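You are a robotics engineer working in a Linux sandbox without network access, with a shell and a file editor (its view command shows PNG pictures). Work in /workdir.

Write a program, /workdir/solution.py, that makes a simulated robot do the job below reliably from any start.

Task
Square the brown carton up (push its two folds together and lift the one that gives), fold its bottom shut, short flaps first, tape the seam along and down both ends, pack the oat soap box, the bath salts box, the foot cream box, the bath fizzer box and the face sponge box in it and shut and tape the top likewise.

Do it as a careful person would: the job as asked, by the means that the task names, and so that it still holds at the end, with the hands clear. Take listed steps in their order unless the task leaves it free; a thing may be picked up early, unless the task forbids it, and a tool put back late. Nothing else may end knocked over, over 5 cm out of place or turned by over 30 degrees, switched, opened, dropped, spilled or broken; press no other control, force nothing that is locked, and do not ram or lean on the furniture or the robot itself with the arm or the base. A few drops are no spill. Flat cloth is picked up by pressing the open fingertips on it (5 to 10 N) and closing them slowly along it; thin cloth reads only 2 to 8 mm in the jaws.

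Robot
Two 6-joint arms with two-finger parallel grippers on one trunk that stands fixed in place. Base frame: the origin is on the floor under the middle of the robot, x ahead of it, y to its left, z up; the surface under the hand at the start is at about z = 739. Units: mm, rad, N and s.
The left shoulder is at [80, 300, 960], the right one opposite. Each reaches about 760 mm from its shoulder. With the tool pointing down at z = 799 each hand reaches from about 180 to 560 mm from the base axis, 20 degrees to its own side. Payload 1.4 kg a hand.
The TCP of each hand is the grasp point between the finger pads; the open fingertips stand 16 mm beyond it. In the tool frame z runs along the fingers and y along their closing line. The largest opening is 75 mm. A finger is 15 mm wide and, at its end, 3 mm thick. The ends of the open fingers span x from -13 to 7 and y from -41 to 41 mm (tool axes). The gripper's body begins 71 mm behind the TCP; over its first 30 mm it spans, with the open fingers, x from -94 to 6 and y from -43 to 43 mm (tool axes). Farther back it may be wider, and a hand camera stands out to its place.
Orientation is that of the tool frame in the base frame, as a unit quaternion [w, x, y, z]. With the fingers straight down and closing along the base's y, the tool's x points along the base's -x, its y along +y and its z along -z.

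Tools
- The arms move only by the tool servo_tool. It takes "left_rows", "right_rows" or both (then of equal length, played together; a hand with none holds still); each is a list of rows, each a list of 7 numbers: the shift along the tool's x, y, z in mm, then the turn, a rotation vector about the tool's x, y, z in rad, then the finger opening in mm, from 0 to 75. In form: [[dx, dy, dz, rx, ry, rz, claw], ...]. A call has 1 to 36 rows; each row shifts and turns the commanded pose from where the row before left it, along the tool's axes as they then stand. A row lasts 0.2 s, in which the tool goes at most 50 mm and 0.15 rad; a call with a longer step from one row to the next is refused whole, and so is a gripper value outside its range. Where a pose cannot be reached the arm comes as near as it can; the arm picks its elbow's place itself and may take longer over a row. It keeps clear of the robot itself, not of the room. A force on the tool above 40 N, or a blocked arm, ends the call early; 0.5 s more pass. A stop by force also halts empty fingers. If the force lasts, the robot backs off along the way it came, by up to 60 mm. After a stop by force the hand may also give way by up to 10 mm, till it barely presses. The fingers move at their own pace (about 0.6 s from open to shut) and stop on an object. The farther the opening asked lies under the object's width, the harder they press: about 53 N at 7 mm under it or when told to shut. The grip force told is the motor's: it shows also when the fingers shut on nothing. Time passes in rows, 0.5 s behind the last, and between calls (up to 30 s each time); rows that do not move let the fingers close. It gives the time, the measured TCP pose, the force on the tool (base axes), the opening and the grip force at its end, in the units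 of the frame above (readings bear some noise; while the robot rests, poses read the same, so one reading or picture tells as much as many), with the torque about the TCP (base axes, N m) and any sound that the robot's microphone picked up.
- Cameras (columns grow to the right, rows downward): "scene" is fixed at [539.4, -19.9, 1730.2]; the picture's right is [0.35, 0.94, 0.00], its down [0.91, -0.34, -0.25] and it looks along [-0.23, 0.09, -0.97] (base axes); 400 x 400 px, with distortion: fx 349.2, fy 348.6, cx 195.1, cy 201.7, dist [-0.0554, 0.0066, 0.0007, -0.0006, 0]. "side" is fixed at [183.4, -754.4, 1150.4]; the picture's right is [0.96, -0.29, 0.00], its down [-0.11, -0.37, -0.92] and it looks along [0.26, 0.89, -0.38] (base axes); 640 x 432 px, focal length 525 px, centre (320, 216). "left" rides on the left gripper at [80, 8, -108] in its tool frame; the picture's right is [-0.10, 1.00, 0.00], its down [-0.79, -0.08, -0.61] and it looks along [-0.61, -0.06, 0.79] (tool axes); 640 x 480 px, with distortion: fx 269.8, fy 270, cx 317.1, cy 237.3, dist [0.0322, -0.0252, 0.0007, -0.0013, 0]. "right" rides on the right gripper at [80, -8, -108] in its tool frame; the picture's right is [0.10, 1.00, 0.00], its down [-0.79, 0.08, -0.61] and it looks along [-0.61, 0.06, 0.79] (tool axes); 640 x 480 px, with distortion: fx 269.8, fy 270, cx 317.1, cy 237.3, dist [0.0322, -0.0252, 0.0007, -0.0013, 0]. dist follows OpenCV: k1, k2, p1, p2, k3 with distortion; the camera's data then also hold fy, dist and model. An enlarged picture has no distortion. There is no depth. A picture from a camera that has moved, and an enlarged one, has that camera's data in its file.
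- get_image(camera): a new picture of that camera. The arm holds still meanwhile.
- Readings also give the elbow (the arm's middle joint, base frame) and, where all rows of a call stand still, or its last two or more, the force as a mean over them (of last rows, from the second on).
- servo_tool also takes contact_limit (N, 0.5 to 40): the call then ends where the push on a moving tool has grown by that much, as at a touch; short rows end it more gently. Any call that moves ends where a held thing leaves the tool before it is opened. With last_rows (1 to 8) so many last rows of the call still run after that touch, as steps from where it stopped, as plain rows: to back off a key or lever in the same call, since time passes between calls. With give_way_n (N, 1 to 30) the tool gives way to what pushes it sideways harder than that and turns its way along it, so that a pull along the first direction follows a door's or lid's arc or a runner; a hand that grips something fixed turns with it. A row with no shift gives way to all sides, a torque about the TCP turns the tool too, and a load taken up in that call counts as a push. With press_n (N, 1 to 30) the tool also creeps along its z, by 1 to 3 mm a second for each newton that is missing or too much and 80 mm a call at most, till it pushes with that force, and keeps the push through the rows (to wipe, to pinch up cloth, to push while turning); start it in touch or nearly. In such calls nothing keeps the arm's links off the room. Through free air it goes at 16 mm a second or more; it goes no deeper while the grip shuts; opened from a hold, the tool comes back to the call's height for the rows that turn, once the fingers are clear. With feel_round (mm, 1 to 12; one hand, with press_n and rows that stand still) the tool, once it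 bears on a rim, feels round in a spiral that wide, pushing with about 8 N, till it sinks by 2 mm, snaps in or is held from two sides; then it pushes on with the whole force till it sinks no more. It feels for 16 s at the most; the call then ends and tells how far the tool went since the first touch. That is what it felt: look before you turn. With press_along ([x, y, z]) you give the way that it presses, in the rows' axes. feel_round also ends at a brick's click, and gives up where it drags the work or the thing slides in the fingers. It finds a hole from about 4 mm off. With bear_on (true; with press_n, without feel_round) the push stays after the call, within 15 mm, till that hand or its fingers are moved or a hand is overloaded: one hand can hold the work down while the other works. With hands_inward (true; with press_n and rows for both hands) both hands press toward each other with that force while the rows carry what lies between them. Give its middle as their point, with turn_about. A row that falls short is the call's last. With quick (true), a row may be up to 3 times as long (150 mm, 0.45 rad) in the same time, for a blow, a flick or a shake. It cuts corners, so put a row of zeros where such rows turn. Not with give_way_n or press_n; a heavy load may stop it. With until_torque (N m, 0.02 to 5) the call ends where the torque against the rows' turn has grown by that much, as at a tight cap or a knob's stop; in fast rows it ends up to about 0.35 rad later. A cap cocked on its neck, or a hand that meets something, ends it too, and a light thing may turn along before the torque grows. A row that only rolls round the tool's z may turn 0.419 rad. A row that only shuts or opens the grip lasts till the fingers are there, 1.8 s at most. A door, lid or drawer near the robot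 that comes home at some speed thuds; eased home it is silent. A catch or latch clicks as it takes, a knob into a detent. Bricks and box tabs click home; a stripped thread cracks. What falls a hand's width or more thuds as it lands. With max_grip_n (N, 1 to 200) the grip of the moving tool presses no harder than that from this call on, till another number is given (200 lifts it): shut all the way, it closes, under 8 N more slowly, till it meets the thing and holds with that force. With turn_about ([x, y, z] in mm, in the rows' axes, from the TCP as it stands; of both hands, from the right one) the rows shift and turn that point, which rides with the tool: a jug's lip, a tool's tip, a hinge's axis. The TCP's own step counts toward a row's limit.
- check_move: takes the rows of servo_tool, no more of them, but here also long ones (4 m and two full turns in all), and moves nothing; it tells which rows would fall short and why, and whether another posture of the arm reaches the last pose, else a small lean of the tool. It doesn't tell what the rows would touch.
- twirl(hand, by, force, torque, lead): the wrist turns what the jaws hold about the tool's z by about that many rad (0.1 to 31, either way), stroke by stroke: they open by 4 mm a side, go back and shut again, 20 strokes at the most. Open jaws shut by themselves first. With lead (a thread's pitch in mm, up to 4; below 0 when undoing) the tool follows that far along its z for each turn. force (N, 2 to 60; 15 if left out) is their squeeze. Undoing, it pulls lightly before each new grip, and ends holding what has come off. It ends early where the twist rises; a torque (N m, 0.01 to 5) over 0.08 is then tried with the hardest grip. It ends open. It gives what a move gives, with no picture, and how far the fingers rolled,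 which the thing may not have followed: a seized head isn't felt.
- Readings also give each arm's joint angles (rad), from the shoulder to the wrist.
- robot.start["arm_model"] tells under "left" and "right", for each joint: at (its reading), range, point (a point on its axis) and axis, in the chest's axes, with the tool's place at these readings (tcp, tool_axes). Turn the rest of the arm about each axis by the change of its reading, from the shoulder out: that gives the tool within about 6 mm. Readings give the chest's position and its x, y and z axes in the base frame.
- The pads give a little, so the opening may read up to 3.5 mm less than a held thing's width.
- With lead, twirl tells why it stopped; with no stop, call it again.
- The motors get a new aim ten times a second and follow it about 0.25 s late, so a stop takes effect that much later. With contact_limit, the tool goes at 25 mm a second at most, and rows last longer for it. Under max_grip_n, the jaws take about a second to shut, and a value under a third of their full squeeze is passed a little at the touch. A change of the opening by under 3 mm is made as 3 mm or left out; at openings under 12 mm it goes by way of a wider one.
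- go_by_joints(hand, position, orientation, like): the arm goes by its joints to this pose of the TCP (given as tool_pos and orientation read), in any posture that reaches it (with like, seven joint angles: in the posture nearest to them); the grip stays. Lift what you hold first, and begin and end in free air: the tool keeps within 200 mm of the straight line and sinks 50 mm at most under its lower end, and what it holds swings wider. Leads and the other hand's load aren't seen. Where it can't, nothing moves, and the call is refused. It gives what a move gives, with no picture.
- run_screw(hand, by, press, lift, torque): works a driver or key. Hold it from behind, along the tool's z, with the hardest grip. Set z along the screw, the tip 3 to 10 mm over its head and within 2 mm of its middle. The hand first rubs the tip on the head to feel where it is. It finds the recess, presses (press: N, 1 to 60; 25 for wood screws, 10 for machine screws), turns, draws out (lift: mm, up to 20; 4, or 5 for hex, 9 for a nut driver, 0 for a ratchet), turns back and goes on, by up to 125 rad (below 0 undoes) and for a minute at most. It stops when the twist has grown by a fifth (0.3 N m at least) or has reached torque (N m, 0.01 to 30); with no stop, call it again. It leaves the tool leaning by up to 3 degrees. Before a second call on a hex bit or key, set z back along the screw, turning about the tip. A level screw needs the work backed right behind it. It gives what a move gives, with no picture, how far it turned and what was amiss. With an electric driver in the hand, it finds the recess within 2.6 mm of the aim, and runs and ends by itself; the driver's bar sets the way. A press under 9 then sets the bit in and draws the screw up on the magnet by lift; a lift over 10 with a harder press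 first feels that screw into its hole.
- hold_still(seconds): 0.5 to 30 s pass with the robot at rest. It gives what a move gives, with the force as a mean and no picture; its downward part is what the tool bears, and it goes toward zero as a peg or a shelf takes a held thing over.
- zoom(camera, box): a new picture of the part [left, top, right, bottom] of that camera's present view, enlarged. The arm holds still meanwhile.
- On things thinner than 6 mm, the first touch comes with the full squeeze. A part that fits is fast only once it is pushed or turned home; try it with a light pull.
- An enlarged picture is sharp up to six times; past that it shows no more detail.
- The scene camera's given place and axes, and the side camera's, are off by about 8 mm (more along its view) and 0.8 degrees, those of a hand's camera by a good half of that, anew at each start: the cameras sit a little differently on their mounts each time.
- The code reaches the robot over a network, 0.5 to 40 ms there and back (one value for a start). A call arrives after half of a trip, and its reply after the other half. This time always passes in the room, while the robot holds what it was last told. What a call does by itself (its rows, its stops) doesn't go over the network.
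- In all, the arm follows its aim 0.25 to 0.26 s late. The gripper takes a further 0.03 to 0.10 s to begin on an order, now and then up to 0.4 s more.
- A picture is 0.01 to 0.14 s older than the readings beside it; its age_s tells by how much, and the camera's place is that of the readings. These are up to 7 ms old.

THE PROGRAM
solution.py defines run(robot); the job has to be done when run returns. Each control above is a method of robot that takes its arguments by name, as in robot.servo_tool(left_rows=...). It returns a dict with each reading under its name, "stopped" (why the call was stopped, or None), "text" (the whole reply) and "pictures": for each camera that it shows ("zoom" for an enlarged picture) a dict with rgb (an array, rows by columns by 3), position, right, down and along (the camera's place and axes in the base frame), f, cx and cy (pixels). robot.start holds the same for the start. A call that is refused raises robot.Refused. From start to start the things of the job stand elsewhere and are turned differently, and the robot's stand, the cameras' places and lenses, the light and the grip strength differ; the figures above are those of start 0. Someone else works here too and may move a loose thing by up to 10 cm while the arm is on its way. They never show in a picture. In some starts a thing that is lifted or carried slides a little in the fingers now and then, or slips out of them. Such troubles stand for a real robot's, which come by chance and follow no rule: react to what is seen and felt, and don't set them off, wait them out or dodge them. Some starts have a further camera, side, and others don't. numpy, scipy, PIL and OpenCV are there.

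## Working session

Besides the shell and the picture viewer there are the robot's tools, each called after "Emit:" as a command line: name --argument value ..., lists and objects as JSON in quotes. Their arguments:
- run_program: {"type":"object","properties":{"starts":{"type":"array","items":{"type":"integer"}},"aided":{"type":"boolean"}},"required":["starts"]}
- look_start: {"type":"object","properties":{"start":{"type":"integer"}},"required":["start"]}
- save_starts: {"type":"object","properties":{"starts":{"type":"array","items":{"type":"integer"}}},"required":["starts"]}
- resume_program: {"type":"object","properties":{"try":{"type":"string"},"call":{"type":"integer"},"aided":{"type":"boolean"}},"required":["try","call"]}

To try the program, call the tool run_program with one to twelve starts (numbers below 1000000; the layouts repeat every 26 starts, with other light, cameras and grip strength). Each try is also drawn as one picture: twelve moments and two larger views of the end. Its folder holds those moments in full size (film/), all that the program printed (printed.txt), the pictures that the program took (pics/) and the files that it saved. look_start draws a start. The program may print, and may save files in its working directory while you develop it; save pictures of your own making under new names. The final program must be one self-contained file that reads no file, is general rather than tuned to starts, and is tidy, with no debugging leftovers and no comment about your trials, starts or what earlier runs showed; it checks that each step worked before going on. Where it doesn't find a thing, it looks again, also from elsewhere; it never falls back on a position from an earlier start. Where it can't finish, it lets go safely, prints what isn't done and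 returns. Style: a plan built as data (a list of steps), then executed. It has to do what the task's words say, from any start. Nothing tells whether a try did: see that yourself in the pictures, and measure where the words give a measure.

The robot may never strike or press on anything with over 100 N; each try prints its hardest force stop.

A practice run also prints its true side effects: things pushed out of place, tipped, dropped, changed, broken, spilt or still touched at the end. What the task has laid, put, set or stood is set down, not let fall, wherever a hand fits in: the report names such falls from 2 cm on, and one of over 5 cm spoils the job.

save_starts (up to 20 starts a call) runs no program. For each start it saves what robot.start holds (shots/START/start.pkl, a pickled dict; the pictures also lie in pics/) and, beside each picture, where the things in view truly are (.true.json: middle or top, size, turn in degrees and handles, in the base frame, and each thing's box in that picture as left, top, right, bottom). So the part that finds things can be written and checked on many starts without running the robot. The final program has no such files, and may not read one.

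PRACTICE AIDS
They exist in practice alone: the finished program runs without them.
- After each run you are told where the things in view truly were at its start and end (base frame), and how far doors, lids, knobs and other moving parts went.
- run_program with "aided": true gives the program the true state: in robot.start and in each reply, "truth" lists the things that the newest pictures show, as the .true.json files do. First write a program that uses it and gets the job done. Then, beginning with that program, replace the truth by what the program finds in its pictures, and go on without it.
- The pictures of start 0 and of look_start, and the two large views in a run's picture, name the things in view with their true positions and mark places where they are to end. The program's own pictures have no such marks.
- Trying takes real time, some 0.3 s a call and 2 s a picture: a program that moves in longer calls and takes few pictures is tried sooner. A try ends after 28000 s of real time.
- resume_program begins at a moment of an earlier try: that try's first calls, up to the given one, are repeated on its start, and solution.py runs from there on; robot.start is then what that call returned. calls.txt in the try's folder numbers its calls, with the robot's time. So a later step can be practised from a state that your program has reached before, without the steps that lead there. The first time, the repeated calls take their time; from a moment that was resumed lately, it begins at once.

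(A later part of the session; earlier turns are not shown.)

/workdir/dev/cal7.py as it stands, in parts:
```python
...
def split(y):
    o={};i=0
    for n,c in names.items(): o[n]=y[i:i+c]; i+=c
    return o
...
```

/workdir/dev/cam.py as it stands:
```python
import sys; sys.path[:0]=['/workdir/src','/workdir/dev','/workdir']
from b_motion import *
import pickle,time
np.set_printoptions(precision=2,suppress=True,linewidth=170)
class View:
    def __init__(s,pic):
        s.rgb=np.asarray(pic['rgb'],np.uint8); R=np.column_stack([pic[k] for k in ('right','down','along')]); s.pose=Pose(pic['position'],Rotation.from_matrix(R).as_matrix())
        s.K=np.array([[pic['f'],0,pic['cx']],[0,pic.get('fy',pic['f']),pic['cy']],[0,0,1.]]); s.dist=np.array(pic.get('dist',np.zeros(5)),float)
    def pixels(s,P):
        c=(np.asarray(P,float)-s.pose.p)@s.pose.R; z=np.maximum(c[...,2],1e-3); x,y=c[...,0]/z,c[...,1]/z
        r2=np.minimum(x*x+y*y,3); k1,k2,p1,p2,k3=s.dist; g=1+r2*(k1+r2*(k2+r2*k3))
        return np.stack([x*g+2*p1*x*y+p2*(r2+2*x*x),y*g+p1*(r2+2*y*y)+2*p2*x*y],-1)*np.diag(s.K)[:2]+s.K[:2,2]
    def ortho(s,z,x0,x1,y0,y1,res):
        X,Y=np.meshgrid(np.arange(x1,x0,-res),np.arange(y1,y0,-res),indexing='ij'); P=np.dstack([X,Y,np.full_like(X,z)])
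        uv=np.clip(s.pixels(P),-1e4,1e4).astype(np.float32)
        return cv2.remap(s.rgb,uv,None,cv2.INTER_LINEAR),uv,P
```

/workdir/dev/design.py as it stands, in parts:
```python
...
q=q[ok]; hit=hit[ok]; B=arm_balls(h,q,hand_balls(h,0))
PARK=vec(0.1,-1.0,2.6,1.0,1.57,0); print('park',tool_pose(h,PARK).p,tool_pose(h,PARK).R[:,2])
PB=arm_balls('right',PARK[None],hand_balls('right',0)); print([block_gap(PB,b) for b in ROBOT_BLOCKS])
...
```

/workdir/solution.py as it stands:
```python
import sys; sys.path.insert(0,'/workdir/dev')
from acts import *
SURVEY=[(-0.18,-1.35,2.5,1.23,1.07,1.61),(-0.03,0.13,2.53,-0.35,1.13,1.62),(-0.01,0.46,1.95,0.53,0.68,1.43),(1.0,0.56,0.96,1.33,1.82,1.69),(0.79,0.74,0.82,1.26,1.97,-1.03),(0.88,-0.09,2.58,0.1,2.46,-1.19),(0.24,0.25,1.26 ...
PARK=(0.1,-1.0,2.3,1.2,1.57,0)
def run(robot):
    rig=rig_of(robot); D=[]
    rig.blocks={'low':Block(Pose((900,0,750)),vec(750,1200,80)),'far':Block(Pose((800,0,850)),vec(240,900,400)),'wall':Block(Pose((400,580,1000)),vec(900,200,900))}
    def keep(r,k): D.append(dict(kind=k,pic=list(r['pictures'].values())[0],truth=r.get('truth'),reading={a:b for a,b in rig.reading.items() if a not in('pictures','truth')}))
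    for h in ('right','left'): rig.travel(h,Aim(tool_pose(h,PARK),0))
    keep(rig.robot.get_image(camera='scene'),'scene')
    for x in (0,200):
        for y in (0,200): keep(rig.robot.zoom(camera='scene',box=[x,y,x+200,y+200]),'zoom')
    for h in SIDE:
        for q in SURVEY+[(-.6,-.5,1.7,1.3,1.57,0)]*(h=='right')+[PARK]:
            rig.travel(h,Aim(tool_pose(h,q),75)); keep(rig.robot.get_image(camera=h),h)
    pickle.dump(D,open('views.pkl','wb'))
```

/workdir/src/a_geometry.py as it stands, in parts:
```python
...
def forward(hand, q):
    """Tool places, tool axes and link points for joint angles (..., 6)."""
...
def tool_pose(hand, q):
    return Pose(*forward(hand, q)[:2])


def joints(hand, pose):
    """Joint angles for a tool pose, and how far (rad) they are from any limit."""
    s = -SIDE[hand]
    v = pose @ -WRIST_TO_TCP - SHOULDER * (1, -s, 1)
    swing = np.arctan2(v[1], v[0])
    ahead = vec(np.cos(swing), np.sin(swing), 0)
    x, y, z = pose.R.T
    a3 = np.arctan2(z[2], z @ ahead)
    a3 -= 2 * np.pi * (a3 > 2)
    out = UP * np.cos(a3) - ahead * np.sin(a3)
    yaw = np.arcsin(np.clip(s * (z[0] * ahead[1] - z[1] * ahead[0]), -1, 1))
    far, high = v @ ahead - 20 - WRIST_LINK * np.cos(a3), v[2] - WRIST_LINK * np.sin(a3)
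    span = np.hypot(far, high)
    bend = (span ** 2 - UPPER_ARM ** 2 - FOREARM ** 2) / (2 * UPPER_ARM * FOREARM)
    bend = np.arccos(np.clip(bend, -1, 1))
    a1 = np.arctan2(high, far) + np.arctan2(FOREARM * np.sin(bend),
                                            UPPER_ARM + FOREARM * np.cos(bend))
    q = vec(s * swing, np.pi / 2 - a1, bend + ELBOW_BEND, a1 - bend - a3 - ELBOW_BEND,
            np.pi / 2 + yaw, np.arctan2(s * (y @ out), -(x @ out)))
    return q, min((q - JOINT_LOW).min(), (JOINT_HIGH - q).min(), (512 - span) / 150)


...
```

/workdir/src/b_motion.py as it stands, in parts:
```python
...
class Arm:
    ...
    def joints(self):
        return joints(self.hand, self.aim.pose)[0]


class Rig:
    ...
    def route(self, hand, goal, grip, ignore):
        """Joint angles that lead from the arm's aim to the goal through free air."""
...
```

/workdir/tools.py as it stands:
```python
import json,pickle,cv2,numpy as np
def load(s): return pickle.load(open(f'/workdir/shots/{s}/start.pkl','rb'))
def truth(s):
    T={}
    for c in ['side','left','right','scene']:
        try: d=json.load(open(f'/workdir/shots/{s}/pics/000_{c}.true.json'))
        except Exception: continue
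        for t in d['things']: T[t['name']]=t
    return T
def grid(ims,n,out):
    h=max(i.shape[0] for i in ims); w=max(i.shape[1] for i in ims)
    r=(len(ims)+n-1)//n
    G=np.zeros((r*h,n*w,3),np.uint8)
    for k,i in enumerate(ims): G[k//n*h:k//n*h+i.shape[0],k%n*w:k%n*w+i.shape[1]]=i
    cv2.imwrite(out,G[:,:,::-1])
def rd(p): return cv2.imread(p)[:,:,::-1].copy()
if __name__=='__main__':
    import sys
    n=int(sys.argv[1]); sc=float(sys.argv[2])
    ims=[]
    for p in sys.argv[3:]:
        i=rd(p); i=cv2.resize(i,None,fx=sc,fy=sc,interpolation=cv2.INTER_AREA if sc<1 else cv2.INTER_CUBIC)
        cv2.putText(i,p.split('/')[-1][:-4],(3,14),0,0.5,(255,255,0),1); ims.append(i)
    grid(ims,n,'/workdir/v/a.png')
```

Emit:
run_program --starts '[3,5,6]' --aided true

```text
start 3: the program crashed; ended at 10 s after 8 calls; force stops 0; side effects: none; picture: runs/053_start3/film.png
truly, at the start (base frame, mm): brown carton middle [472.0, -103.0, 747.0], turned -79.0 degrees; oat soap box middle [436.0, 275.0, 768.0], turned -94.0 degrees; brown carton inside top [428.0, -111.0, 824.0], turned -79.0 degrees; bath salts box middle [526.0, 271.0, 771.0], turned -89.0 degrees; foot cream box middle [478.0, 175.0, 768.0], turned -180.0 degrees; bath fizzer box middle [429.0, 97.0, 772.0], turned 174.0 degrees; face sponge box middle [519.0, 96.0, 767.0], turned -177.0 degrees; brown carton left bottom flap middle [382.0, -84.0, 753.0], turned to 0.0 degrees (shut 90.0, open 0.0); brown carton front bottom flap middle [384.0, -119.0, 747.0], turned to 0.0 degrees (shut 90.0, open 0.0); brown carton left wall middle [465.0, -68.0, 753.0], turned to 2.0 degrees (shut 90.0, open 0.0); gift tray middle [478.0, 189.0, 752.0], turned 178.0 degrees; brown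 carton back bottom flap middle [412.0, -267.0, 756.0], turned to 0.0 degrees (shut 90.0, open 0.0); brown carton left top flap middle [549.0, -53.0, 753.0], turned to 0.0 degrees (shut 90.0, open 0.0); brown carton front top flap middle [559.0, -86.0, 747.0], turned to 0.0 degrees (shut 90.0, open 0.0); brown carton back wall middle [499.0, -250.0, 756.0], turned to 178.0 degrees (shut 90.0, open 0.0); brown carton right bottom flap middle [423.0, -300.0, 750.0], turned to -0.0 degrees (shut 90.0, open 0.0)
truly, at the end (base frame, mm): brown carton middle [472.0, -103.0, 747.0], turned -79.0 degrees; oat soap box middle [436.0, 275.0, 768.0], turned -94.0 degrees; brown carton inside top [428.0, -111.0, 824.0], turned -79.0 degrees; bath salts box middle [526.0, 271.0, 771.0], turned -89.0 degrees; foot cream box middle [478.0, 175.0, 768.0], turned -180.0 degrees; bath fizzer box middle [429.0, 97.0, 772.0], turned 174.0 degrees; face sponge box middle [519.0, 96.0, 767.0], turned -177.0 degrees; brown carton back bottom flap middle [412.0, -267.0, 756.0], turned to 0.0 degrees (shut 90.0, open 0.0); brown carton right bottom flap middle [423.0, -300.0, 750.0], turned to -0.0 degrees (shut 90.0, open 0.0); brown carton front bottom flap middle [384.0, -119.0, 747.0], turned to 0.0 degrees (shut 90.0, open 0.0); brown carton left bottom flap middle [382.0, -84.0, 753.0], turned to 0.0 degrees (shut 90.0, open 0.0); gift tray middle [478.0, 189.0, 752.0], turned 178.0 degrees; brown carton back wall middle [499.0, -250.0, 756.0], turned to 178.0 degrees (shut 90.0, open 0.0); brown carton right wall middle [506.0, -285.0, 750.0], turned to 2.0 degrees (shut 90.0, open 0.0); red tape gun middle [446.0, -487.0, 781.0], turned -9.0 degrees; tape tray middle [447.0, -486.0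, 752.0], turned -101.0 degrees
truly, parts that move: brown carton left bottom flap turns from 90 (shut) to 0 (open) degrees: 0 at the start, 0 to 0 on the way, 0 at the end; brown carton front bottom flap turns from 90 (shut) to 0 (open) degrees: 0 at the start, 0 to 0 on the way, 0 at the end; brown carton left wall turns from 90 (shut) to 0 (open) degrees: 2 at the start, 2 to 2 on the way, 2 at the end; brown carton back bottom flap turns from 90 (shut) to 0 (open) degrees: 0 at the start, 0 to 0 on the way, 0 at the end; brown carton left top flap turns from 90 (shut) to 0 (open) degrees: 0 at the start, 0 to 0 on the way, 0 at the end; brown carton front top flap turns from 90 (shut) to 0 (open) degrees: 0 at the start, 0 to 0 on the way, 0 at the end; brown carton back wall turns from 90 (shut) to 0 (open) degrees: 178 at the start, 178 to 178 on the way, 178 at the end; brown carton right bottom flap turns from 90 (shut) to 0 (open) degrees: -0 at the start, -0 to -0 on the way, -0 at the end
  >> stopped in row 16 (left hand): the arm was blocked (arm near the robot's body); the commanded pose is now the measured one
Traceback (most recent call last):
  File "solution.py", line 15, in run
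    rig.travel(h,Aim(tool_pose(h,q),75)); keep(rig.robot.get_image(camera=h),h)
    ~~~~~~~~~~^^^^^^^^^^^^^^^^^^^^^^^^^^
  File "/workdir/src/b_motion.py", line 209, in travel
    self.move({hand: path}, speed)
    ~~~~~~~~~^^^^^^^^^^^^^^^^^^^^^
  File "/workdir/src/b_motion.py", line 84, in move
    self.play(steps + steps[-1:] * rest)
    ~~~~~~~~~^^^^^^^^^^^^^^^^^^^^^^^^^^^
  File "/workdir/src/b_motion.py", line 106, in play
    raise Failed("a move was stopped: %s" % self.reading["stopped"])
a_geometry.Failed: a move was stopped: stopped in row 16 (left hand): the arm was blocked (arm near the robot's body); the commanded pose is now the measured one

start 5: the program crashed; ended at 10 s after 8 calls; force stops 0; side effects: none; picture: runs/053_start5/film.png
truly, at the start (base frame, mm): brown carton middle [472.0, 63.0, 737.0], turned -86.0 degrees; oat soap box middle [619.0, 340.0, 758.0], turned 129.0 degrees; brown carton inside top [428.0, 60.0, 813.0], turned -86.0 degrees; bath salts box middle [550.0, 282.0, 761.0], turned 134.0 degrees; foot cream box middle [520.0, 385.0, 758.0], turned 43.0 degrees; bath fizzer box middle [502.0, 476.0, 762.0], turned 37.0 degrees; face sponge box middle [436.0, 415.0, 757.0], turned 46.0 degrees; brown carton front bottom flap middle [383.0, 56.0, 737.0], turned to 0.0 degrees (shut 90.0, open 0.0); brown carton left bottom flap middle [385.0, 92.0, 743.0], turned to 0.0 degrees (shut 90.0, open 0.0); brown carton back bottom flap middle [394.0, -93.0, 746.0], turned to 0.0 degrees (shut 90.0, open 0.0); brown carton right bottom flap middle [401.0, -128.0, 739.0], turned to -0.0 degrees (shut 90.0, open 0.0); brown carton left wall middle [469.0, 98.0, 743.0], turned to 2.0 degrees (shut 90.0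, open 0.0); brown carton back wall middle [483.0, -87.0, 746.0], turned to 178.0 degrees (shut 90.0, open 0.0); gift tray middle [529.0, 374.0, 741.0], turned 41.0 degrees; brown carton right wall middle [486.0, -122.0, 739.0], turned to 2.0 degrees (shut 90.0, open 0.0); brown carton left top flap middle [554.0, 104.0, 743.0], turned to 0.0 degrees (shut 90.0, open 0.0)
truly, at the end (base frame, mm): brown carton middle [472.0, 63.0, 737.0], turned -86.0 degrees; oat soap box middle [619.0, 340.0, 758.0], turned 129.0 degrees; brown carton inside top [428.0, 60.0, 813.0], turned -86.0 degrees; bath salts box middle [550.0, 282.0, 761.0], turned 134.0 degrees; foot cream box middle [520.0, 385.0, 758.0], turned 43.0 degrees; bath fizzer box middle [502.0, 476.0, 762.0], turned 37.0 degrees; face sponge box middle [436.0, 415.0, 757.0], turned 46.0 degrees; brown carton left bottom flap middle [385.0, 92.0, 743.0], turned to 0.0 degrees (shut 90.0, open 0.0); brown carton right bottom flap middle [401.0, -128.0, 739.0], turned to -0.0 degrees (shut 90.0, open 0.0); brown carton front bottom flap middle [383.0, 56.0, 737.0], turned to 0.0 degrees (shut 90.0, open 0.0); brown carton back bottom flap middle [394.0, -93.0, 746.0], turned to 0.0 degrees (shut 90.0, open 0.0); brown carton left wall middle [469.0, 98.0, 743.0], turned to 2.0 degrees (shut 90.0, open 0.0); brown carton right wall middle [486.0, -122.0, 739.0], turned to 2.0 degrees (shut 90.0, open 0.0); brown carton back wall middle [483.0, -87.0, 746.0], turned to 178.0 degrees (shut 90.0, open 0.0)
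truly, parts that move: brown carton front bottom flap turns from 90 (shut) to 0 (open) degrees: 0 at the start, 0 to 0 on the way, 0 at the end; brown carton left bottom flap turns from 90 (shut) to 0 (open) degrees: 0 at the start, 0 to 0 on the way, 0 at the end; brown carton back bottom flap turns from 90 (shut) to 0 (open) degrees: 0 at the start, 0 to 0 on the way, 0 at the end; brown carton right bottom flap turns from 90 (shut) to 0 (open) degrees: -0 at the start, -0 to -0 on the way, -0 at the end; brown carton left wall turns from 90 (shut) to 0 (open) degrees: 2 at the start, 2 to 2 on the way, 2 at the end; brown carton back wall turns from 90 (shut) to 0 (open) degrees: 178 at the start, 178 to 178 on the way, 178 at the end; brown carton right wall turns from 90 (shut) to 0 (open) degrees: 2 at the start, 2 to 2 on the way, 2 at the end; brown carton left top flap turns from 90 (shut) to 0 (open) degrees: 0 at the start, 0 to 0 on the way, 0 at the end
  >> stopped in row 16 (left hand): the arm was blocked (arm near the robot's body); the commanded pose is now the measured one
Traceback (most recent call last):
  File "solution.py", line 15, in run
    rig.travel(h,Aim(tool_pose(h,q),75)); keep(rig.robot.get_image(camera=h),h)
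    ~~~~~~~~~~^^^^^^^^^^^^^^^^^^^^^^^^^^
  File "/workdir/src/b_motion.py", line 209, in travel
    self.move({hand: path}, speed)
    ~~~~~~~~~^^^^^^^^^^^^^^^^^^^^^
  File "/workdir/src/b_motion.py", line 84, in move
    self.play(steps + steps[-1:] * rest)
    ~~~~~~~~~^^^^^^^^^^^^^^^^^^^^^^^^^^^
  File "/workdir/src/b_motion.py", line 106, in play
    raise Failed("a move was stopped: %s" % self.reading["stopped"])
a_geometry.Failed: a move was stopped: stopped in row 16 (left hand): the arm was blocked (arm near the robot's body); the commanded pose is now the measured one

start 6: the program crashed; ended at 11 s after 8 calls; force stops 0; side effects: none; picture: runs/053_start6/film.png
truly, at the start (base frame, mm): brown carton middle [359.0, -161.0, 743.0], turned -129.0 degrees; oat soap box middle [443.0, 56.0, 764.0], turned -26.0 degrees; brown carton inside top [324.0, -132.0, 819.0], turned -129.0 degrees; bath salts box middle [481.0, 138.0, 767.0], turned -21.0 degrees; foot cream box middle [552.0, 58.0, 764.0], turned -112.0 degrees; bath fizzer box middle [607.0, -17.0, 768.0], turned -118.0 degrees; face sponge box middle [641.0, 67.0, 763.0], turned -109.0 degrees; brown carton left wall middle [381.0, -133.0, 749.0], turned to 2.0 degrees (shut 90.0, open 0.0); brown carton left top flap middle [447.0, -187.0, 749.0], turned to 0.0 degrees (shut 90.0, open 0.0); brown carton left bottom flap middle [315.0, -80.0, 749.0], turned to 0.0 degrees (shut 90.0, open 0.0); brown carton front top flap middle [427.0, -217.0, 743.0], turned to 0.0 degrees (shut 90.0, open 0.0); brown carton front bottom flap middle [290.0, -104.0, 743.0], turned to 0.0 degrees (shut 90.0, open 0.0); brown carton back wall middle [264.0, -277.0, 752.0], turned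 to 178.0 degrees (shut 90.0, open 0.0); brown carton back top flap middle [332.0, -333.0, 752.0], turned to 0.0 degrees (shut 90.0, open 0.0); brown carton back bottom flap middle [195.0, -220.0, 752.0], turned to 0.0 degrees (shut 90.0, open 0.0); brown carton right wall middle [241.0, -304.0, 745.0], turned to 2.0 degrees (shut 90.0, open 0.0)
truly, at the end (base frame, mm): brown carton middle [359.0, -161.0, 743.0], turned -129.0 degrees; oat soap box middle [443.0, 56.0, 764.0], turned -26.0 degrees; brown carton inside top [324.0, -132.0, 819.0], turned -129.0 degrees; bath salts box middle [481.0, 138.0, 767.0], turned -21.0 degrees; foot cream box middle [552.0, 58.0, 764.0], turned -112.0 degrees; bath fizzer box middle [607.0, -17.0, 768.0], turned -118.0 degrees; face sponge box middle [641.0, 67.0, 763.0], turned -109.0 degrees; brown carton back bottom flap middle [195.0, -220.0, 752.0], turned to 0.0 degrees (shut 90.0, open 0.0); brown carton right bottom flap middle [176.0, -250.0, 745.0], turned to -0.0 degrees (shut 90.0, open 0.0); brown carton back wall middle [264.0, -277.0, 752.0], turned to 178.0 degrees (shut 90.0, open 0.0); brown carton right wall middle [241.0, -304.0, 745.0], turned to 2.0 degrees (shut 90.0, open 0.0); brown carton right top flap middle [307.0, -358.0, 745.0], turned to -0.0 degrees (shut 90.0, open 0.0); brown carton back top flap middle [332.0, -333.0, 752.0], turned to 0.0 degrees (shut 90.0, open 0.0); brown carton front bottom flap middle [290.0, -104.0, 743.0], turned to 0.0 degrees (shut 90.0, open 0.0); brown carton left bottom flap middle [315.0, -80.0, 749.0], turned to 0.0 degrees (shut 90.0, open 0.0); brown carton left wall middle [381.0, -133.0, 749.0], turned to 2.0 degrees (shut 90.0, open 0.0)
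truly, parts that move: brown carton left wall turns from 90 (shut) to 0 (open) degrees: 2 at the start, 2 to 2 on the way, 2 at the end; brown carton left top flap turns from 90 (shut) to 0 (open) degrees: 0 at the start, 0 to 0 on the way, 0 at the end; brown carton left bottom flap turns from 90 (shut) to 0 (open) degrees: 0 at the start, 0 to 0 on the way, 0 at the end; brown carton front top flap turns from 90 (shut) to 0 (open) degrees: 0 at the start, 0 to 0 on the way, 0 at the end; brown carton front bottom flap turns from 90 (shut) to 0 (open) degrees: 0 at the start, 0 to 0 on the way, 0 at the end; brown carton back wall turns from 90 (shut) to 0 (open) degrees: 178 at the start, 178 to 178 on the way, 178 at the end; brown carton back top flap turns from 90 (shut) to 0 (open) degrees: 0 at the start, 0 to 0 on the way, 0 at the end; brown carton back bottom flap turns from 90 (shut) to 0 (open) degrees: 0 at the start, 0 to 0 on the way, 0 at the end
  >> stopped in row 16 (left hand): the arm was blocked (arm near the robot's body); the commanded pose is now the measured one
Traceback (most recent call last):
  File "solution.py", line 15, in run
    rig.travel(h,Aim(tool_pose(h,q),75)); keep(rig.robot.get_image(camera=h),h)
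    ~~~~~~~~~~^^^^^^^^^^^^^^^^^^^^^^^^^^
  File "/workdir/src/b_motion.py", line 209, in travel
    self.move({hand: path}, speed)
    ~~~~~~~~~^^^^^^^^^^^^^^^^^^^^^
  File "/workdir/src/b_motion.py", line 84, in move
    self.play(steps + steps[-1:] * rest)
    ~~~~~~~~~^^^^^^^^^^^^^^^^^^^^^^^^^^^
  File "/workdir/src/b_motion.py", line 106, in play
    raise Failed("a move was stopped: %s" % self.reading["stopped"])
a_geometry.Failed: a move was stopped: stopped in row 16 (left hand): the arm was blocked (arm near the robot's body); the commanded pose is now the measured one
```

```bash
cd /workdir && ls runs/053_start5/film | tail -4; python3 tools.py 2 0.8 $(ls runs/053_start5/film/* | tail -2); cd dev; python3 - <<'EOF'
from acts import *
D=pickle.load(open('/workdir/runs/053_start5/state2.pkl','rb')); print(max(D))
import tools
class R: start=tools.load(5)
rig=Rig(R); PARK=(0.1,-1.0,2.3,1.2,1.57,0)
for h in SIDE: rig.arms[h].aim=Aim(tool_pose(h,PARK),0)
print(rig.route('left',vec(-0.18,-1.35,2.5,1.23,1.07,1.61),75,()), tool_pose('left',(-0.18,-1.35,2.5,1.23,1.07,1.61)).p,forward('left',(-0.18,-1.35,2.5,1.23,1.07,1.61))[2], joints('left',tool_pose('left',(-0.18,-1.35,2.5,1.23,1.07,1.61))))
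EOF
```

```text
08_6s.png
09_6s.png
10_10s.png
11_10s.png
(9.9, 177.5, 206.5, 1025.5, 186.9, -287.9, 1008.2)
[[ 0.1 -1.   2.3  1.2  1.6  0. ]
 [-0.2 -1.4  2.5  1.2  1.1  1.6]] [ 179.5  201.4 1029.9] (array([ 79.7, 303.6, 960. ]), array([-173.8,  257.5, 1017.8]), array([  22.1,  293.1, 1172.6]), array([  72.4,  302.3, 1119. ]), array([-0.6, -0.1,  0.8]), array([0.7, 0.1, 0.7])) (array([-0.2, -1.4,  2.5,  1.2,  1.1,  1.6]), np.float64(0.1849999999999985))
```

View /workdir/v/a.png

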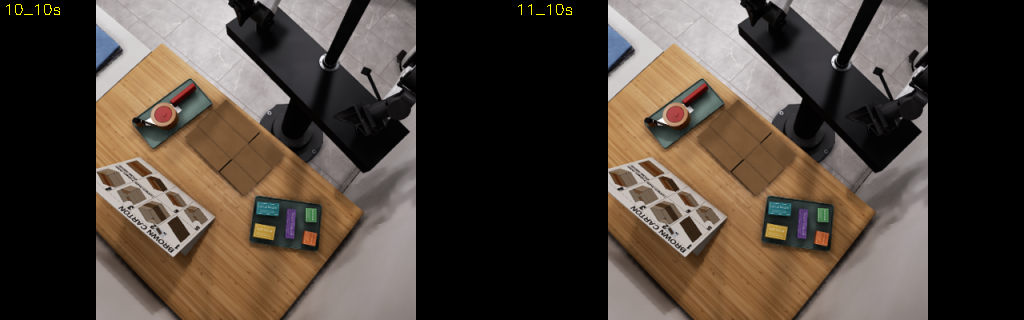

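```bash
cd /workdir && sed -i 's|    return q, min((q - JOINT_LOW).min(), (JOINT_HIGH - q).min(), (512 - span) / 150)|    return q, min((q - JOINT_LOW).min(), (JOINT_HIGH - q).min(), (512 - span) / 150, (v @ ahead - 90) / 150)|' src/a_geometry.py && cd dev && sed -i 's/PARK=vec(0.1,-1.0,2.6,1.0,1.57,0)/PARK=vec(0.1,-0.7,2.1,1.15,1.57,0); print(joints(h,tool_pose(h,PARK)))/' design.py && python3 design.py
```

```text
(array([ 0.1 , -0.7 ,  2.1 ,  1.15,  1.57, -0.  ]), np.float64(0.21608579792302673))
park [ 237.73  282.03 1038.63] [ 0.55 -0.06 -0.83]
[array([87.58]), array([218.1])]
1594
5 3.123932711944081
7 2.8604904922857335
[0.24, 0.25, 1.26, 1.36, 1.21, -1.45] [ 430.  190. 1053.] [467. -38. 740.]
[-0.07, -0.68, 2.05, 1.33, 1.18, 0.29] [ 204.  235. 1053.] [466. 112. 740.]
[1.0, 0.56, 0.96, 1.33, 1.82, 1.69] [ 318. -101. 1020.] [479. -95. 740.]
[-0.03, 0.13, 2.53, -0.35, 1.13, 1.62] [438. 200. 897.] [615. 134. 740.]
[0.84, 0.83, 0.83, 1.18, 1.72, -0.83] [440. -40. 944.] [502. -97. 740.]
[0.89, -0.08, 2.62, -0.01, 2.41, -1.84] [357. 174. 937.] [570. 198. 740.]
[-0.01, 0.46, 1.95, 0.53, 0.68, 1.43] [430. 147. 912.] [475. -15. 740.]
9 2.697589343963859
```

```bash
cd /workdir && python3 - <<'EOF'
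s=open('solution.py').read().split('\n')
s[2]="SURVEY=[(-0.03,0.13,2.53,-0.35,1.13,1.62),(-0.01,0.46,1.95,0.53,0.68,1.43),(1.0,0.56,0.96,1.33,1.82,1.69),(0.84,0.83,0.83,1.18,1.72,-0.83),(0.89,-0.08,2.62,0,2.41,-1.8),(0.24,0.25,1.26,1.36,1.21,-1.45)]"
s[3]="PARK=(0.1,-0.7,2.1,1.15,1.57,0)"
open('solution.py','w').write('\n'.join(s).replace('(-.6,-.5,1.7,1.3,1.57,0)','(-.5,-.3,1.6,1.2,1.57,0)'))
EOF
python3 dev/dry2.py 5
```

```text
dry ok: cpu 0.9 robot 58 s
```

Emit:
run_program --starts '[5]' --aided true

```text
start 5: the program ran to its end; ended at 60 s after 37 calls; force stops 0; side effects: none; picture: runs/054_start5/film.png
truly, at the start (base frame, mm): brown carton middle [472.0, 63.0, 737.0], turned -86.0 degrees; oat soap box middle [619.0, 340.0, 758.0], turned 129.0 degrees; brown carton inside top [428.0, 60.0, 813.0], turned -86.0 degrees; bath salts box middle [550.0, 282.0, 761.0], turned 134.0 degrees; foot cream box middle [520.0, 385.0, 758.0], turned 43.0 degrees; bath fizzer box middle [502.0, 476.0, 762.0], turned 37.0 degrees; face sponge box middle [436.0, 415.0, 757.0], turned 46.0 degrees; brown carton front bottom flap middle [383.0, 56.0, 737.0], turned to 0.0 degrees (shut 90.0, open 0.0); brown carton left bottom flap middle [385.0, 92.0, 743.0], turned to 0.0 degrees (shut 90.0, open 0.0); brown carton back bottom flap middle [394.0, -93.0, 746.0], turned to 0.0 degrees (shut 90.0, open 0.0); brown carton right bottom flap middle [401.0, -128.0, 739.0], turned to -0.0 degrees (shut 90.0, open 0.0); brown carton left wall middle [469.0, 98.0, 743.0], turned to 2.0 degrees (shut 90.0, open 0.0); brown carton back wall middle [483.0, -87.0, 746.0], turned to 178.0 degrees (shut 90.0, open 0.0); gift tray middle [529.0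, 374.0, 741.0], turned 41.0 degrees; brown carton right wall middle [486.0, -122.0, 739.0], turned to 2.0 degrees (shut 90.0, open 0.0); brown carton left top flap middle [554.0, 104.0, 743.0], turned to 0.0 degrees (shut 90.0, open 0.0)
truly, at the end (base frame, mm): brown carton middle [472.0, 63.0, 737.0], turned -86.0 degrees; oat soap box middle [619.0, 340.0, 758.0], turned 129.0 degrees; brown carton inside top [428.0, 60.0, 813.0], turned -86.0 degrees; bath salts box middle [550.0, 282.0, 761.0], turned 134.0 degrees; foot cream box middle [520.0, 385.0, 758.0], turned 43.0 degrees; bath fizzer box middle [502.0, 476.0, 762.0], turned 37.0 degrees; face sponge box middle [436.0, 415.0, 757.0], turned 46.0 degrees; brown carton right bottom flap middle [401.0, -128.0, 739.0], turned to -0.0 degrees (shut 90.0, open 0.0); brown carton left bottom flap middle [385.0, 92.0, 743.0], turned to 0.0 degrees (shut 90.0, open 0.0); brown carton back bottom flap middle [394.0, -93.0, 746.0], turned to 0.0 degrees (shut 90.0, open 0.0); brown carton front bottom flap middle [383.0, 56.0, 737.0], turned to 0.0 degrees (shut 90.0, open 0.0); brown carton left wall middle [469.0, 98.0, 743.0], turned to 2.0 degrees (shut 90.0, open 0.0); brown carton right wall middle [486.0, -122.0, 739.0], turned to 2.0 degrees (shut 90.0, open 0.0); gift tray middle [529.0, 374.0, 741.0], turned 41.0 degrees; brown carton back wall middle [483.0, -87.0, 746.0], turned to 178.0 degrees (shut 90.0, open 0.0)
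truly, parts that move: brown carton front bottom flap turns from 90 (shut) to 0 (open) degrees: 0 at the start, 0 to 0 on the way, 0 at the end; brown carton left bottom flap turns from 90 (shut) to 0 (open) degrees: 0 at the start, 0 to 0 on the way, 0 at the end; brown carton back bottom flap turns from 90 (shut) to 0 (open) degrees: 0 at the start, 0 to 0 on the way, 0 at the end; brown carton right bottom flap turns from 90 (shut) to 0 (open) degrees: -0 at the start, -0 to -0 on the way, -0 at the end; brown carton left wall turns from 90 (shut) to 0 (open) degrees: 2 at the start, 2 to 2 on the way, 2 at the end; brown carton back wall turns from 90 (shut) to 0 (open) degrees: 178 at the start, 178 to 178 on the way, 178 at the end; brown carton right wall turns from 90 (shut) to 0 (open) degrees: 2 at the start, 2 to 2 on the way, 2 at the end; brown carton left top flap turns from 90 (shut) to 0 (open) degrees: 0 at the start, 0 to 0 on the way, 0 at the end
```

```bash
cd /workdir && python3 tools.py 5 0.6 $(ls runs/054_start5/pics/*.png | tail -20)
```

```text
(no output)
```

View /workdir/v/a.png

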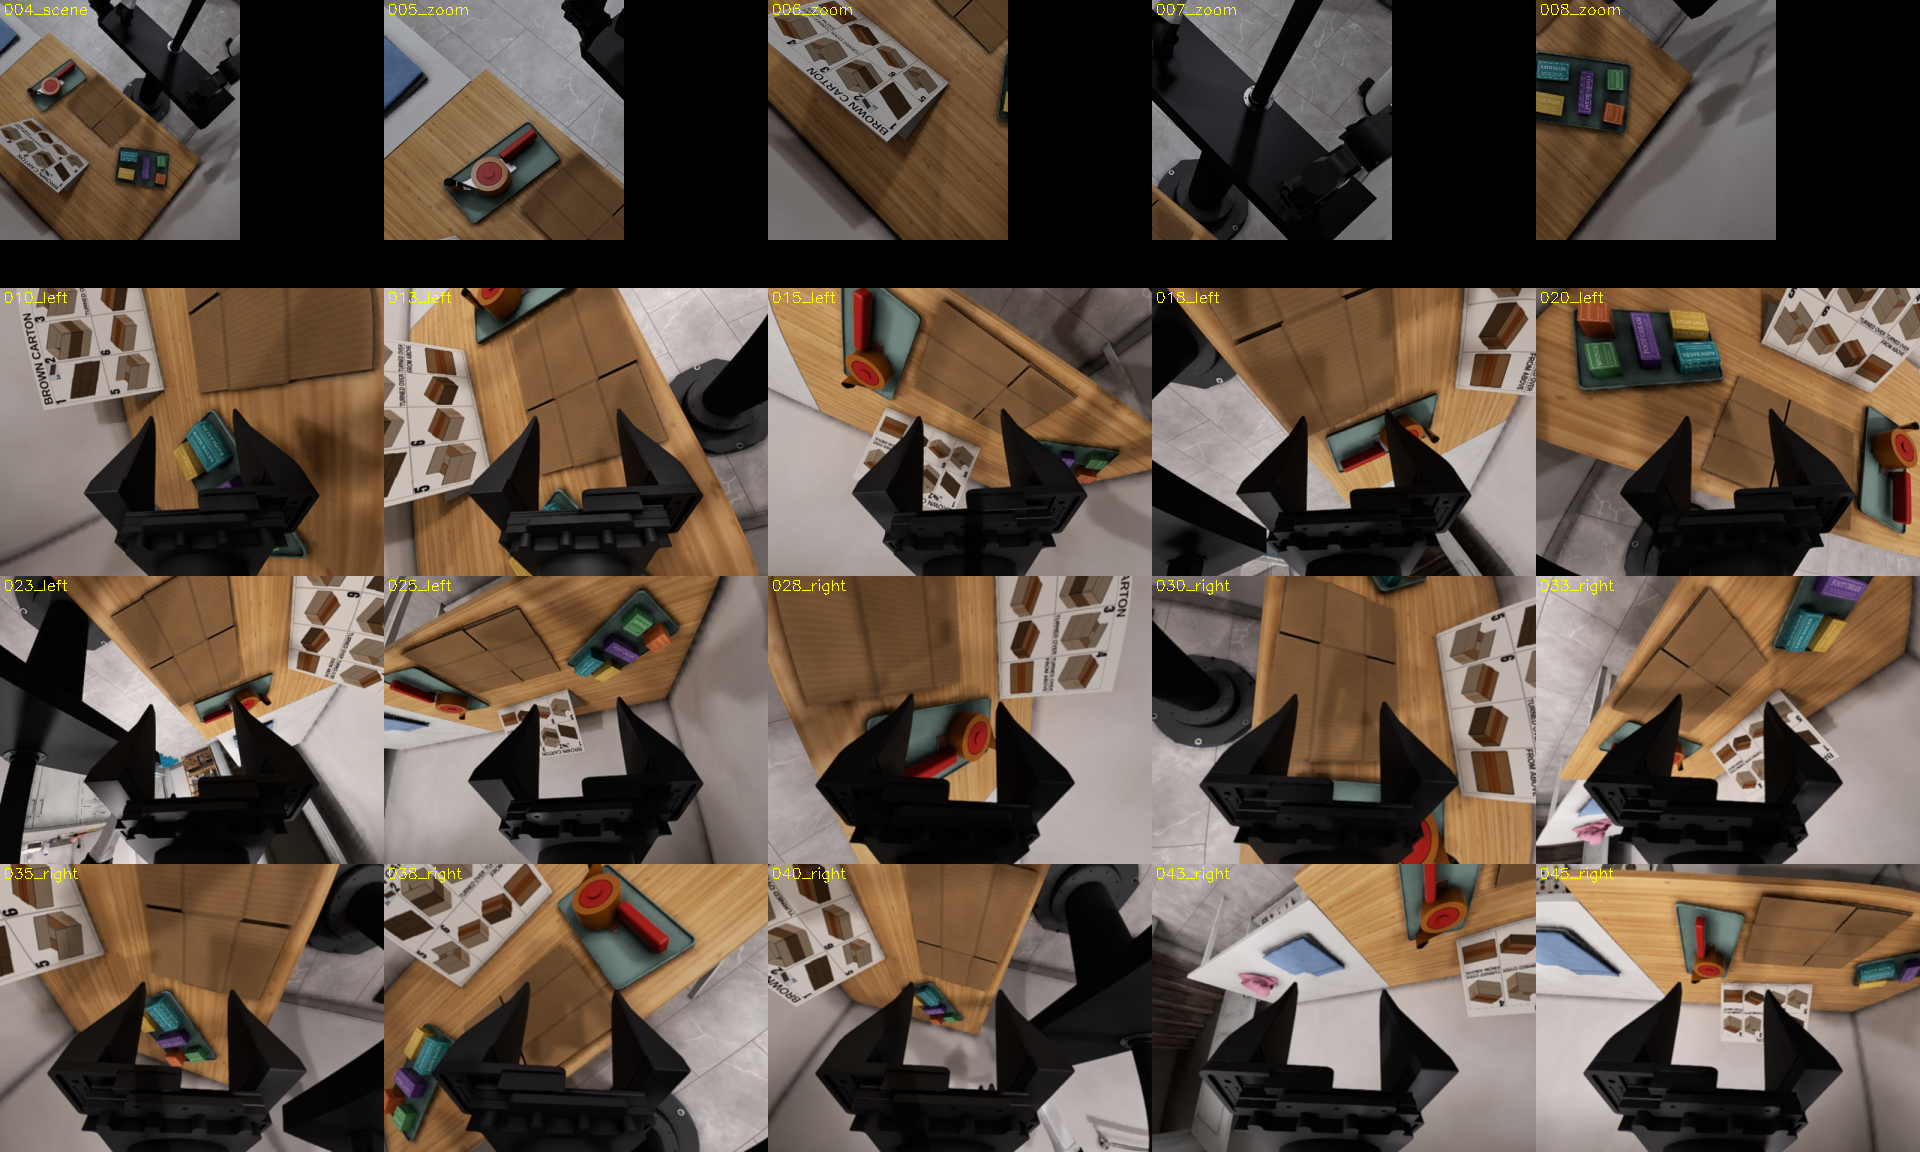

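Emit:
run_program --starts '[3,6]' --aided true

```text
start 3: the program ran to its end; ended at 61 s after 37 calls; force stops 0; side effects: none; picture: runs/055_start3/film.png
truly, at the start (base frame, mm): brown carton middle [472.0, -103.0, 747.0], turned -79.0 degrees; oat soap box middle [436.0, 275.0, 768.0], turned -94.0 degrees; brown carton inside top [428.0, -111.0, 824.0], turned -79.0 degrees; bath salts box middle [526.0, 271.0, 771.0], turned -89.0 degrees; foot cream box middle [478.0, 175.0, 768.0], turned -180.0 degrees; bath fizzer box middle [429.0, 97.0, 772.0], turned 174.0 degrees; face sponge box middle [519.0, 96.0, 767.0], turned -177.0 degrees; brown carton left bottom flap middle [382.0, -84.0, 753.0], turned to 0.0 degrees (shut 90.0, open 0.0); brown carton front bottom flap middle [384.0, -119.0, 747.0], turned to 0.0 degrees (shut 90.0, open 0.0); brown carton left wall middle [465.0, -68.0, 753.0], turned to 2.0 degrees (shut 90.0, open 0.0); gift tray middle [478.0, 189.0, 752.0], turned 178.0 degrees; brown carton back bottom flap middle [412.0, -267.0, 756.0], turned to 0.0 degrees (shut 90.0, open 0.0); brown carton left top flap middle [549.0, -53.0, 753.0], turned to 0.0 degrees (shut 90.0, open 0.0); brown carton front top flap middle [559.0, -86.0, 747.0], turned to 0.0 degrees (shut 90.0, open 0.0); brown carton back wall middle [499.0, -250.0, 756.0], turned to 178.0 degrees (shut 90.0, open 0.0); brown carton right bottom flap middle [423.0, -300.0, 750.0], turned to -0.0 degrees (shut 90.0, open 0.0)
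truly, at the end (base frame, mm): brown carton middle [472.0, -103.0, 747.0], turned -79.0 degrees; oat soap box middle [436.0, 275.0, 768.0], turned -94.0 degrees; brown carton inside top [428.0, -111.0, 824.0], turned -79.0 degrees; bath salts box middle [526.0, 271.0, 771.0], turned -89.0 degrees; foot cream box middle [478.0, 175.0, 768.0], turned -180.0 degrees; bath fizzer box middle [429.0, 97.0, 772.0], turned 174.0 degrees; face sponge box middle [519.0, 96.0, 767.0], turned -177.0 degrees; brown carton back bottom flap middle [412.0, -267.0, 756.0], turned to 0.0 degrees (shut 90.0, open 0.0); brown carton right bottom flap middle [423.0, -300.0, 750.0], turned to -0.0 degrees (shut 90.0, open 0.0); brown carton front bottom flap middle [384.0, -119.0, 747.0], turned to 0.0 degrees (shut 90.0, open 0.0); gift tray middle [478.0, 189.0, 752.0], turned 178.0 degrees; brown carton left bottom flap middle [382.0, -84.0, 753.0], turned to 0.0 degrees (shut 90.0, open 0.0); brown carton back wall middle [499.0, -250.0, 756.0], turned to 178.0 degrees (shut 90.0, open 0.0); brown carton right wall middle [506.0, -285.0, 750.0], turned to 2.0 degrees (shut 90.0, open 0.0); red tape gun middle [446.0, -487.0, 781.0], turned -9.0 degrees; tape tray middle [447.0, -486.0, 752.0], turned -101.0 degrees
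truly, parts that move: brown carton left bottom flap turns from 90 (shut) to 0 (open) degrees: 0 at the start, 0 to 0 on the way, 0 at the end; brown carton front bottom flap turns from 90 (shut) to 0 (open) degrees: 0 at the start, 0 to 0 on the way, 0 at the end; brown carton left wall turns from 90 (shut) to 0 (open) degrees: 2 at the start, 2 to 2 on the way, 2 at the end; brown carton back bottom flap turns from 90 (shut) to 0 (open) degrees: 0 at the start, 0 to 0 on the way, 0 at the end; brown carton left top flap turns from 90 (shut) to 0 (open) degrees: 0 at the start, 0 to 0 on the way, 0 at the end; brown carton front top flap turns from 90 (shut) to 0 (open) degrees: 0 at the start, 0 to 0 on the way, 0 at the end; brown carton back wall turns from 90 (shut) to 0 (open) degrees: 178 at the start, 178 to 178 on the way, 178 at the end; brown carton right bottom flap turns from 90 (shut) to 0 (open) degrees: -0 at the start, -0 to -0 on the way, -0 at the end

start 6: the program ran to its end; ended at 62 s after 37 calls; force stops 0; side effects: none; picture: runs/055_start6/film.png
truly, at the start (base frame, mm): brown carton middle [359.0, -161.0, 743.0], turned -129.0 degrees; oat soap box middle [443.0, 56.0, 764.0], turned -26.0 degrees; brown carton inside top [324.0, -132.0, 819.0], turned -129.0 degrees; bath salts box middle [481.0, 138.0, 767.0], turned -21.0 degrees; foot cream box middle [552.0, 58.0, 764.0], turned -112.0 degrees; bath fizzer box middle [607.0, -17.0, 768.0], turned -118.0 degrees; face sponge box middle [641.0, 67.0, 763.0], turned -109.0 degrees; brown carton left wall middle [381.0, -133.0, 749.0], turned to 2.0 degrees (shut 90.0, open 0.0); brown carton left top flap middle [447.0, -187.0, 749.0], turned to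 0.0 degrees (shut 90.0, open 0.0); brown carton left bottom flap middle [315.0, -80.0, 749.0], turned to 0.0 degrees (shut 90.0, open 0.0); brown carton front top flap middle [427.0, -217.0, 743.0], turned to 0.0 degrees (shut 90.0, open 0.0); brown carton front bottom flap middle [290.0, -104.0, 743.0], turned to 0.0 degrees (shut 90.0, open 0.0); brown carton back wall middle [264.0, -277.0, 752.0], turned to 178.0 degrees (shut 90.0, open 0.0); brown carton back top flap middle [332.0, -333.0, 752.0], turned to 0.0 degrees (shut 90.0, open 0.0); brown carton back bottom flap middle [195.0, -220.0, 752.0], turned to 0.0 degrees (shut 90.0, open 0.0); brown carton right wall middle [241.0, -304.0, 745.0], turned to 2.0 degrees (shut 90.0, open 0.0)
truly, at the end (base frame, mm): brown carton middle [359.0, -161.0, 743.0], turned -129.0 degrees; oat soap box middle [443.0, 56.0, 764.0], turned -26.0 degrees; brown carton inside top [324.0, -132.0, 819.0], turned -129.0 degrees; bath salts box middle [481.0, 138.0, 767.0], turned -21.0 degrees; foot cream box middle [552.0, 58.0, 764.0], turned -112.0 degrees; bath fizzer box middle [607.0, -17.0, 768.0], turned -118.0 degrees; face sponge box middle [641.0, 67.0, 763.0], turned -109.0 degrees; brown carton back wall middle [264.0, -277.0, 752.0], turned to 178.0 degrees (shut 90.0, open 0.0); brown carton right wall middle [241.0, -304.0, 745.0], turned to 2.0 degrees (shut 90.0, open 0.0); brown carton back bottom flap middle [195.0, -220.0, 752.0], turned to 0.0 degrees (shut 90.0, open 0.0); brown carton back top flap middle [332.0, -333.0, 752.0], turned to 0.0 degrees (shut 90.0, open 0.0); brown carton right top flap middle [307.0, -358.0, 745.0], turned to -0.0 degrees (shut 90.0, open 0.0); brown carton front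 bottom flap middle [290.0, -104.0, 743.0], turned to 0.0 degrees (shut 90.0, open 0.0); brown carton left wall middle [381.0, -133.0, 749.0], turned to 2.0 degrees (shut 90.0, open 0.0); brown carton front top flap middle [427.0, -217.0, 743.0], turned to 0.0 degrees (shut 90.0, open 0.0); brown carton left bottom flap middle [315.0, -80.0, 749.0], turned to 0.0 degrees (shut 90.0, open 0.0)
truly, parts that move: brown carton left wall turns from 90 (shut) to 0 (open) degrees: 2 at the start, 2 to 2 on the way, 2 at the end; brown carton left top flap turns from 90 (shut) to 0 (open) degrees: 0 at the start, 0 to 0 on the way, 0 at the end; brown carton left bottom flap turns from 90 (shut) to 0 (open) degrees: 0 at the start, 0 to 0 on the way, 0 at the end; brown carton front top flap turns from 90 (shut) to 0 (open) degrees: 0 at the start, 0 to 0 on the way, 0 at the end; brown carton front bottom flap turns from 90 (shut) to 0 (open) degrees: 0 at the start, 0 to 0 on the way, 0 at the end; brown carton back wall turns from 90 (shut) to 0 (open) degrees: 178 at the start, 178 to 178 on the way, 178 at the end; brown carton back top flap turns from 90 (shut) to 0 (open) degrees: 0 at the start, 0 to 0 on the way, 0 at the end; brown carton back bottom flap turns from 90 (shut) to 0 (open) degrees: 0 at the start, 0 to 0 on the way, 0 at the end
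```

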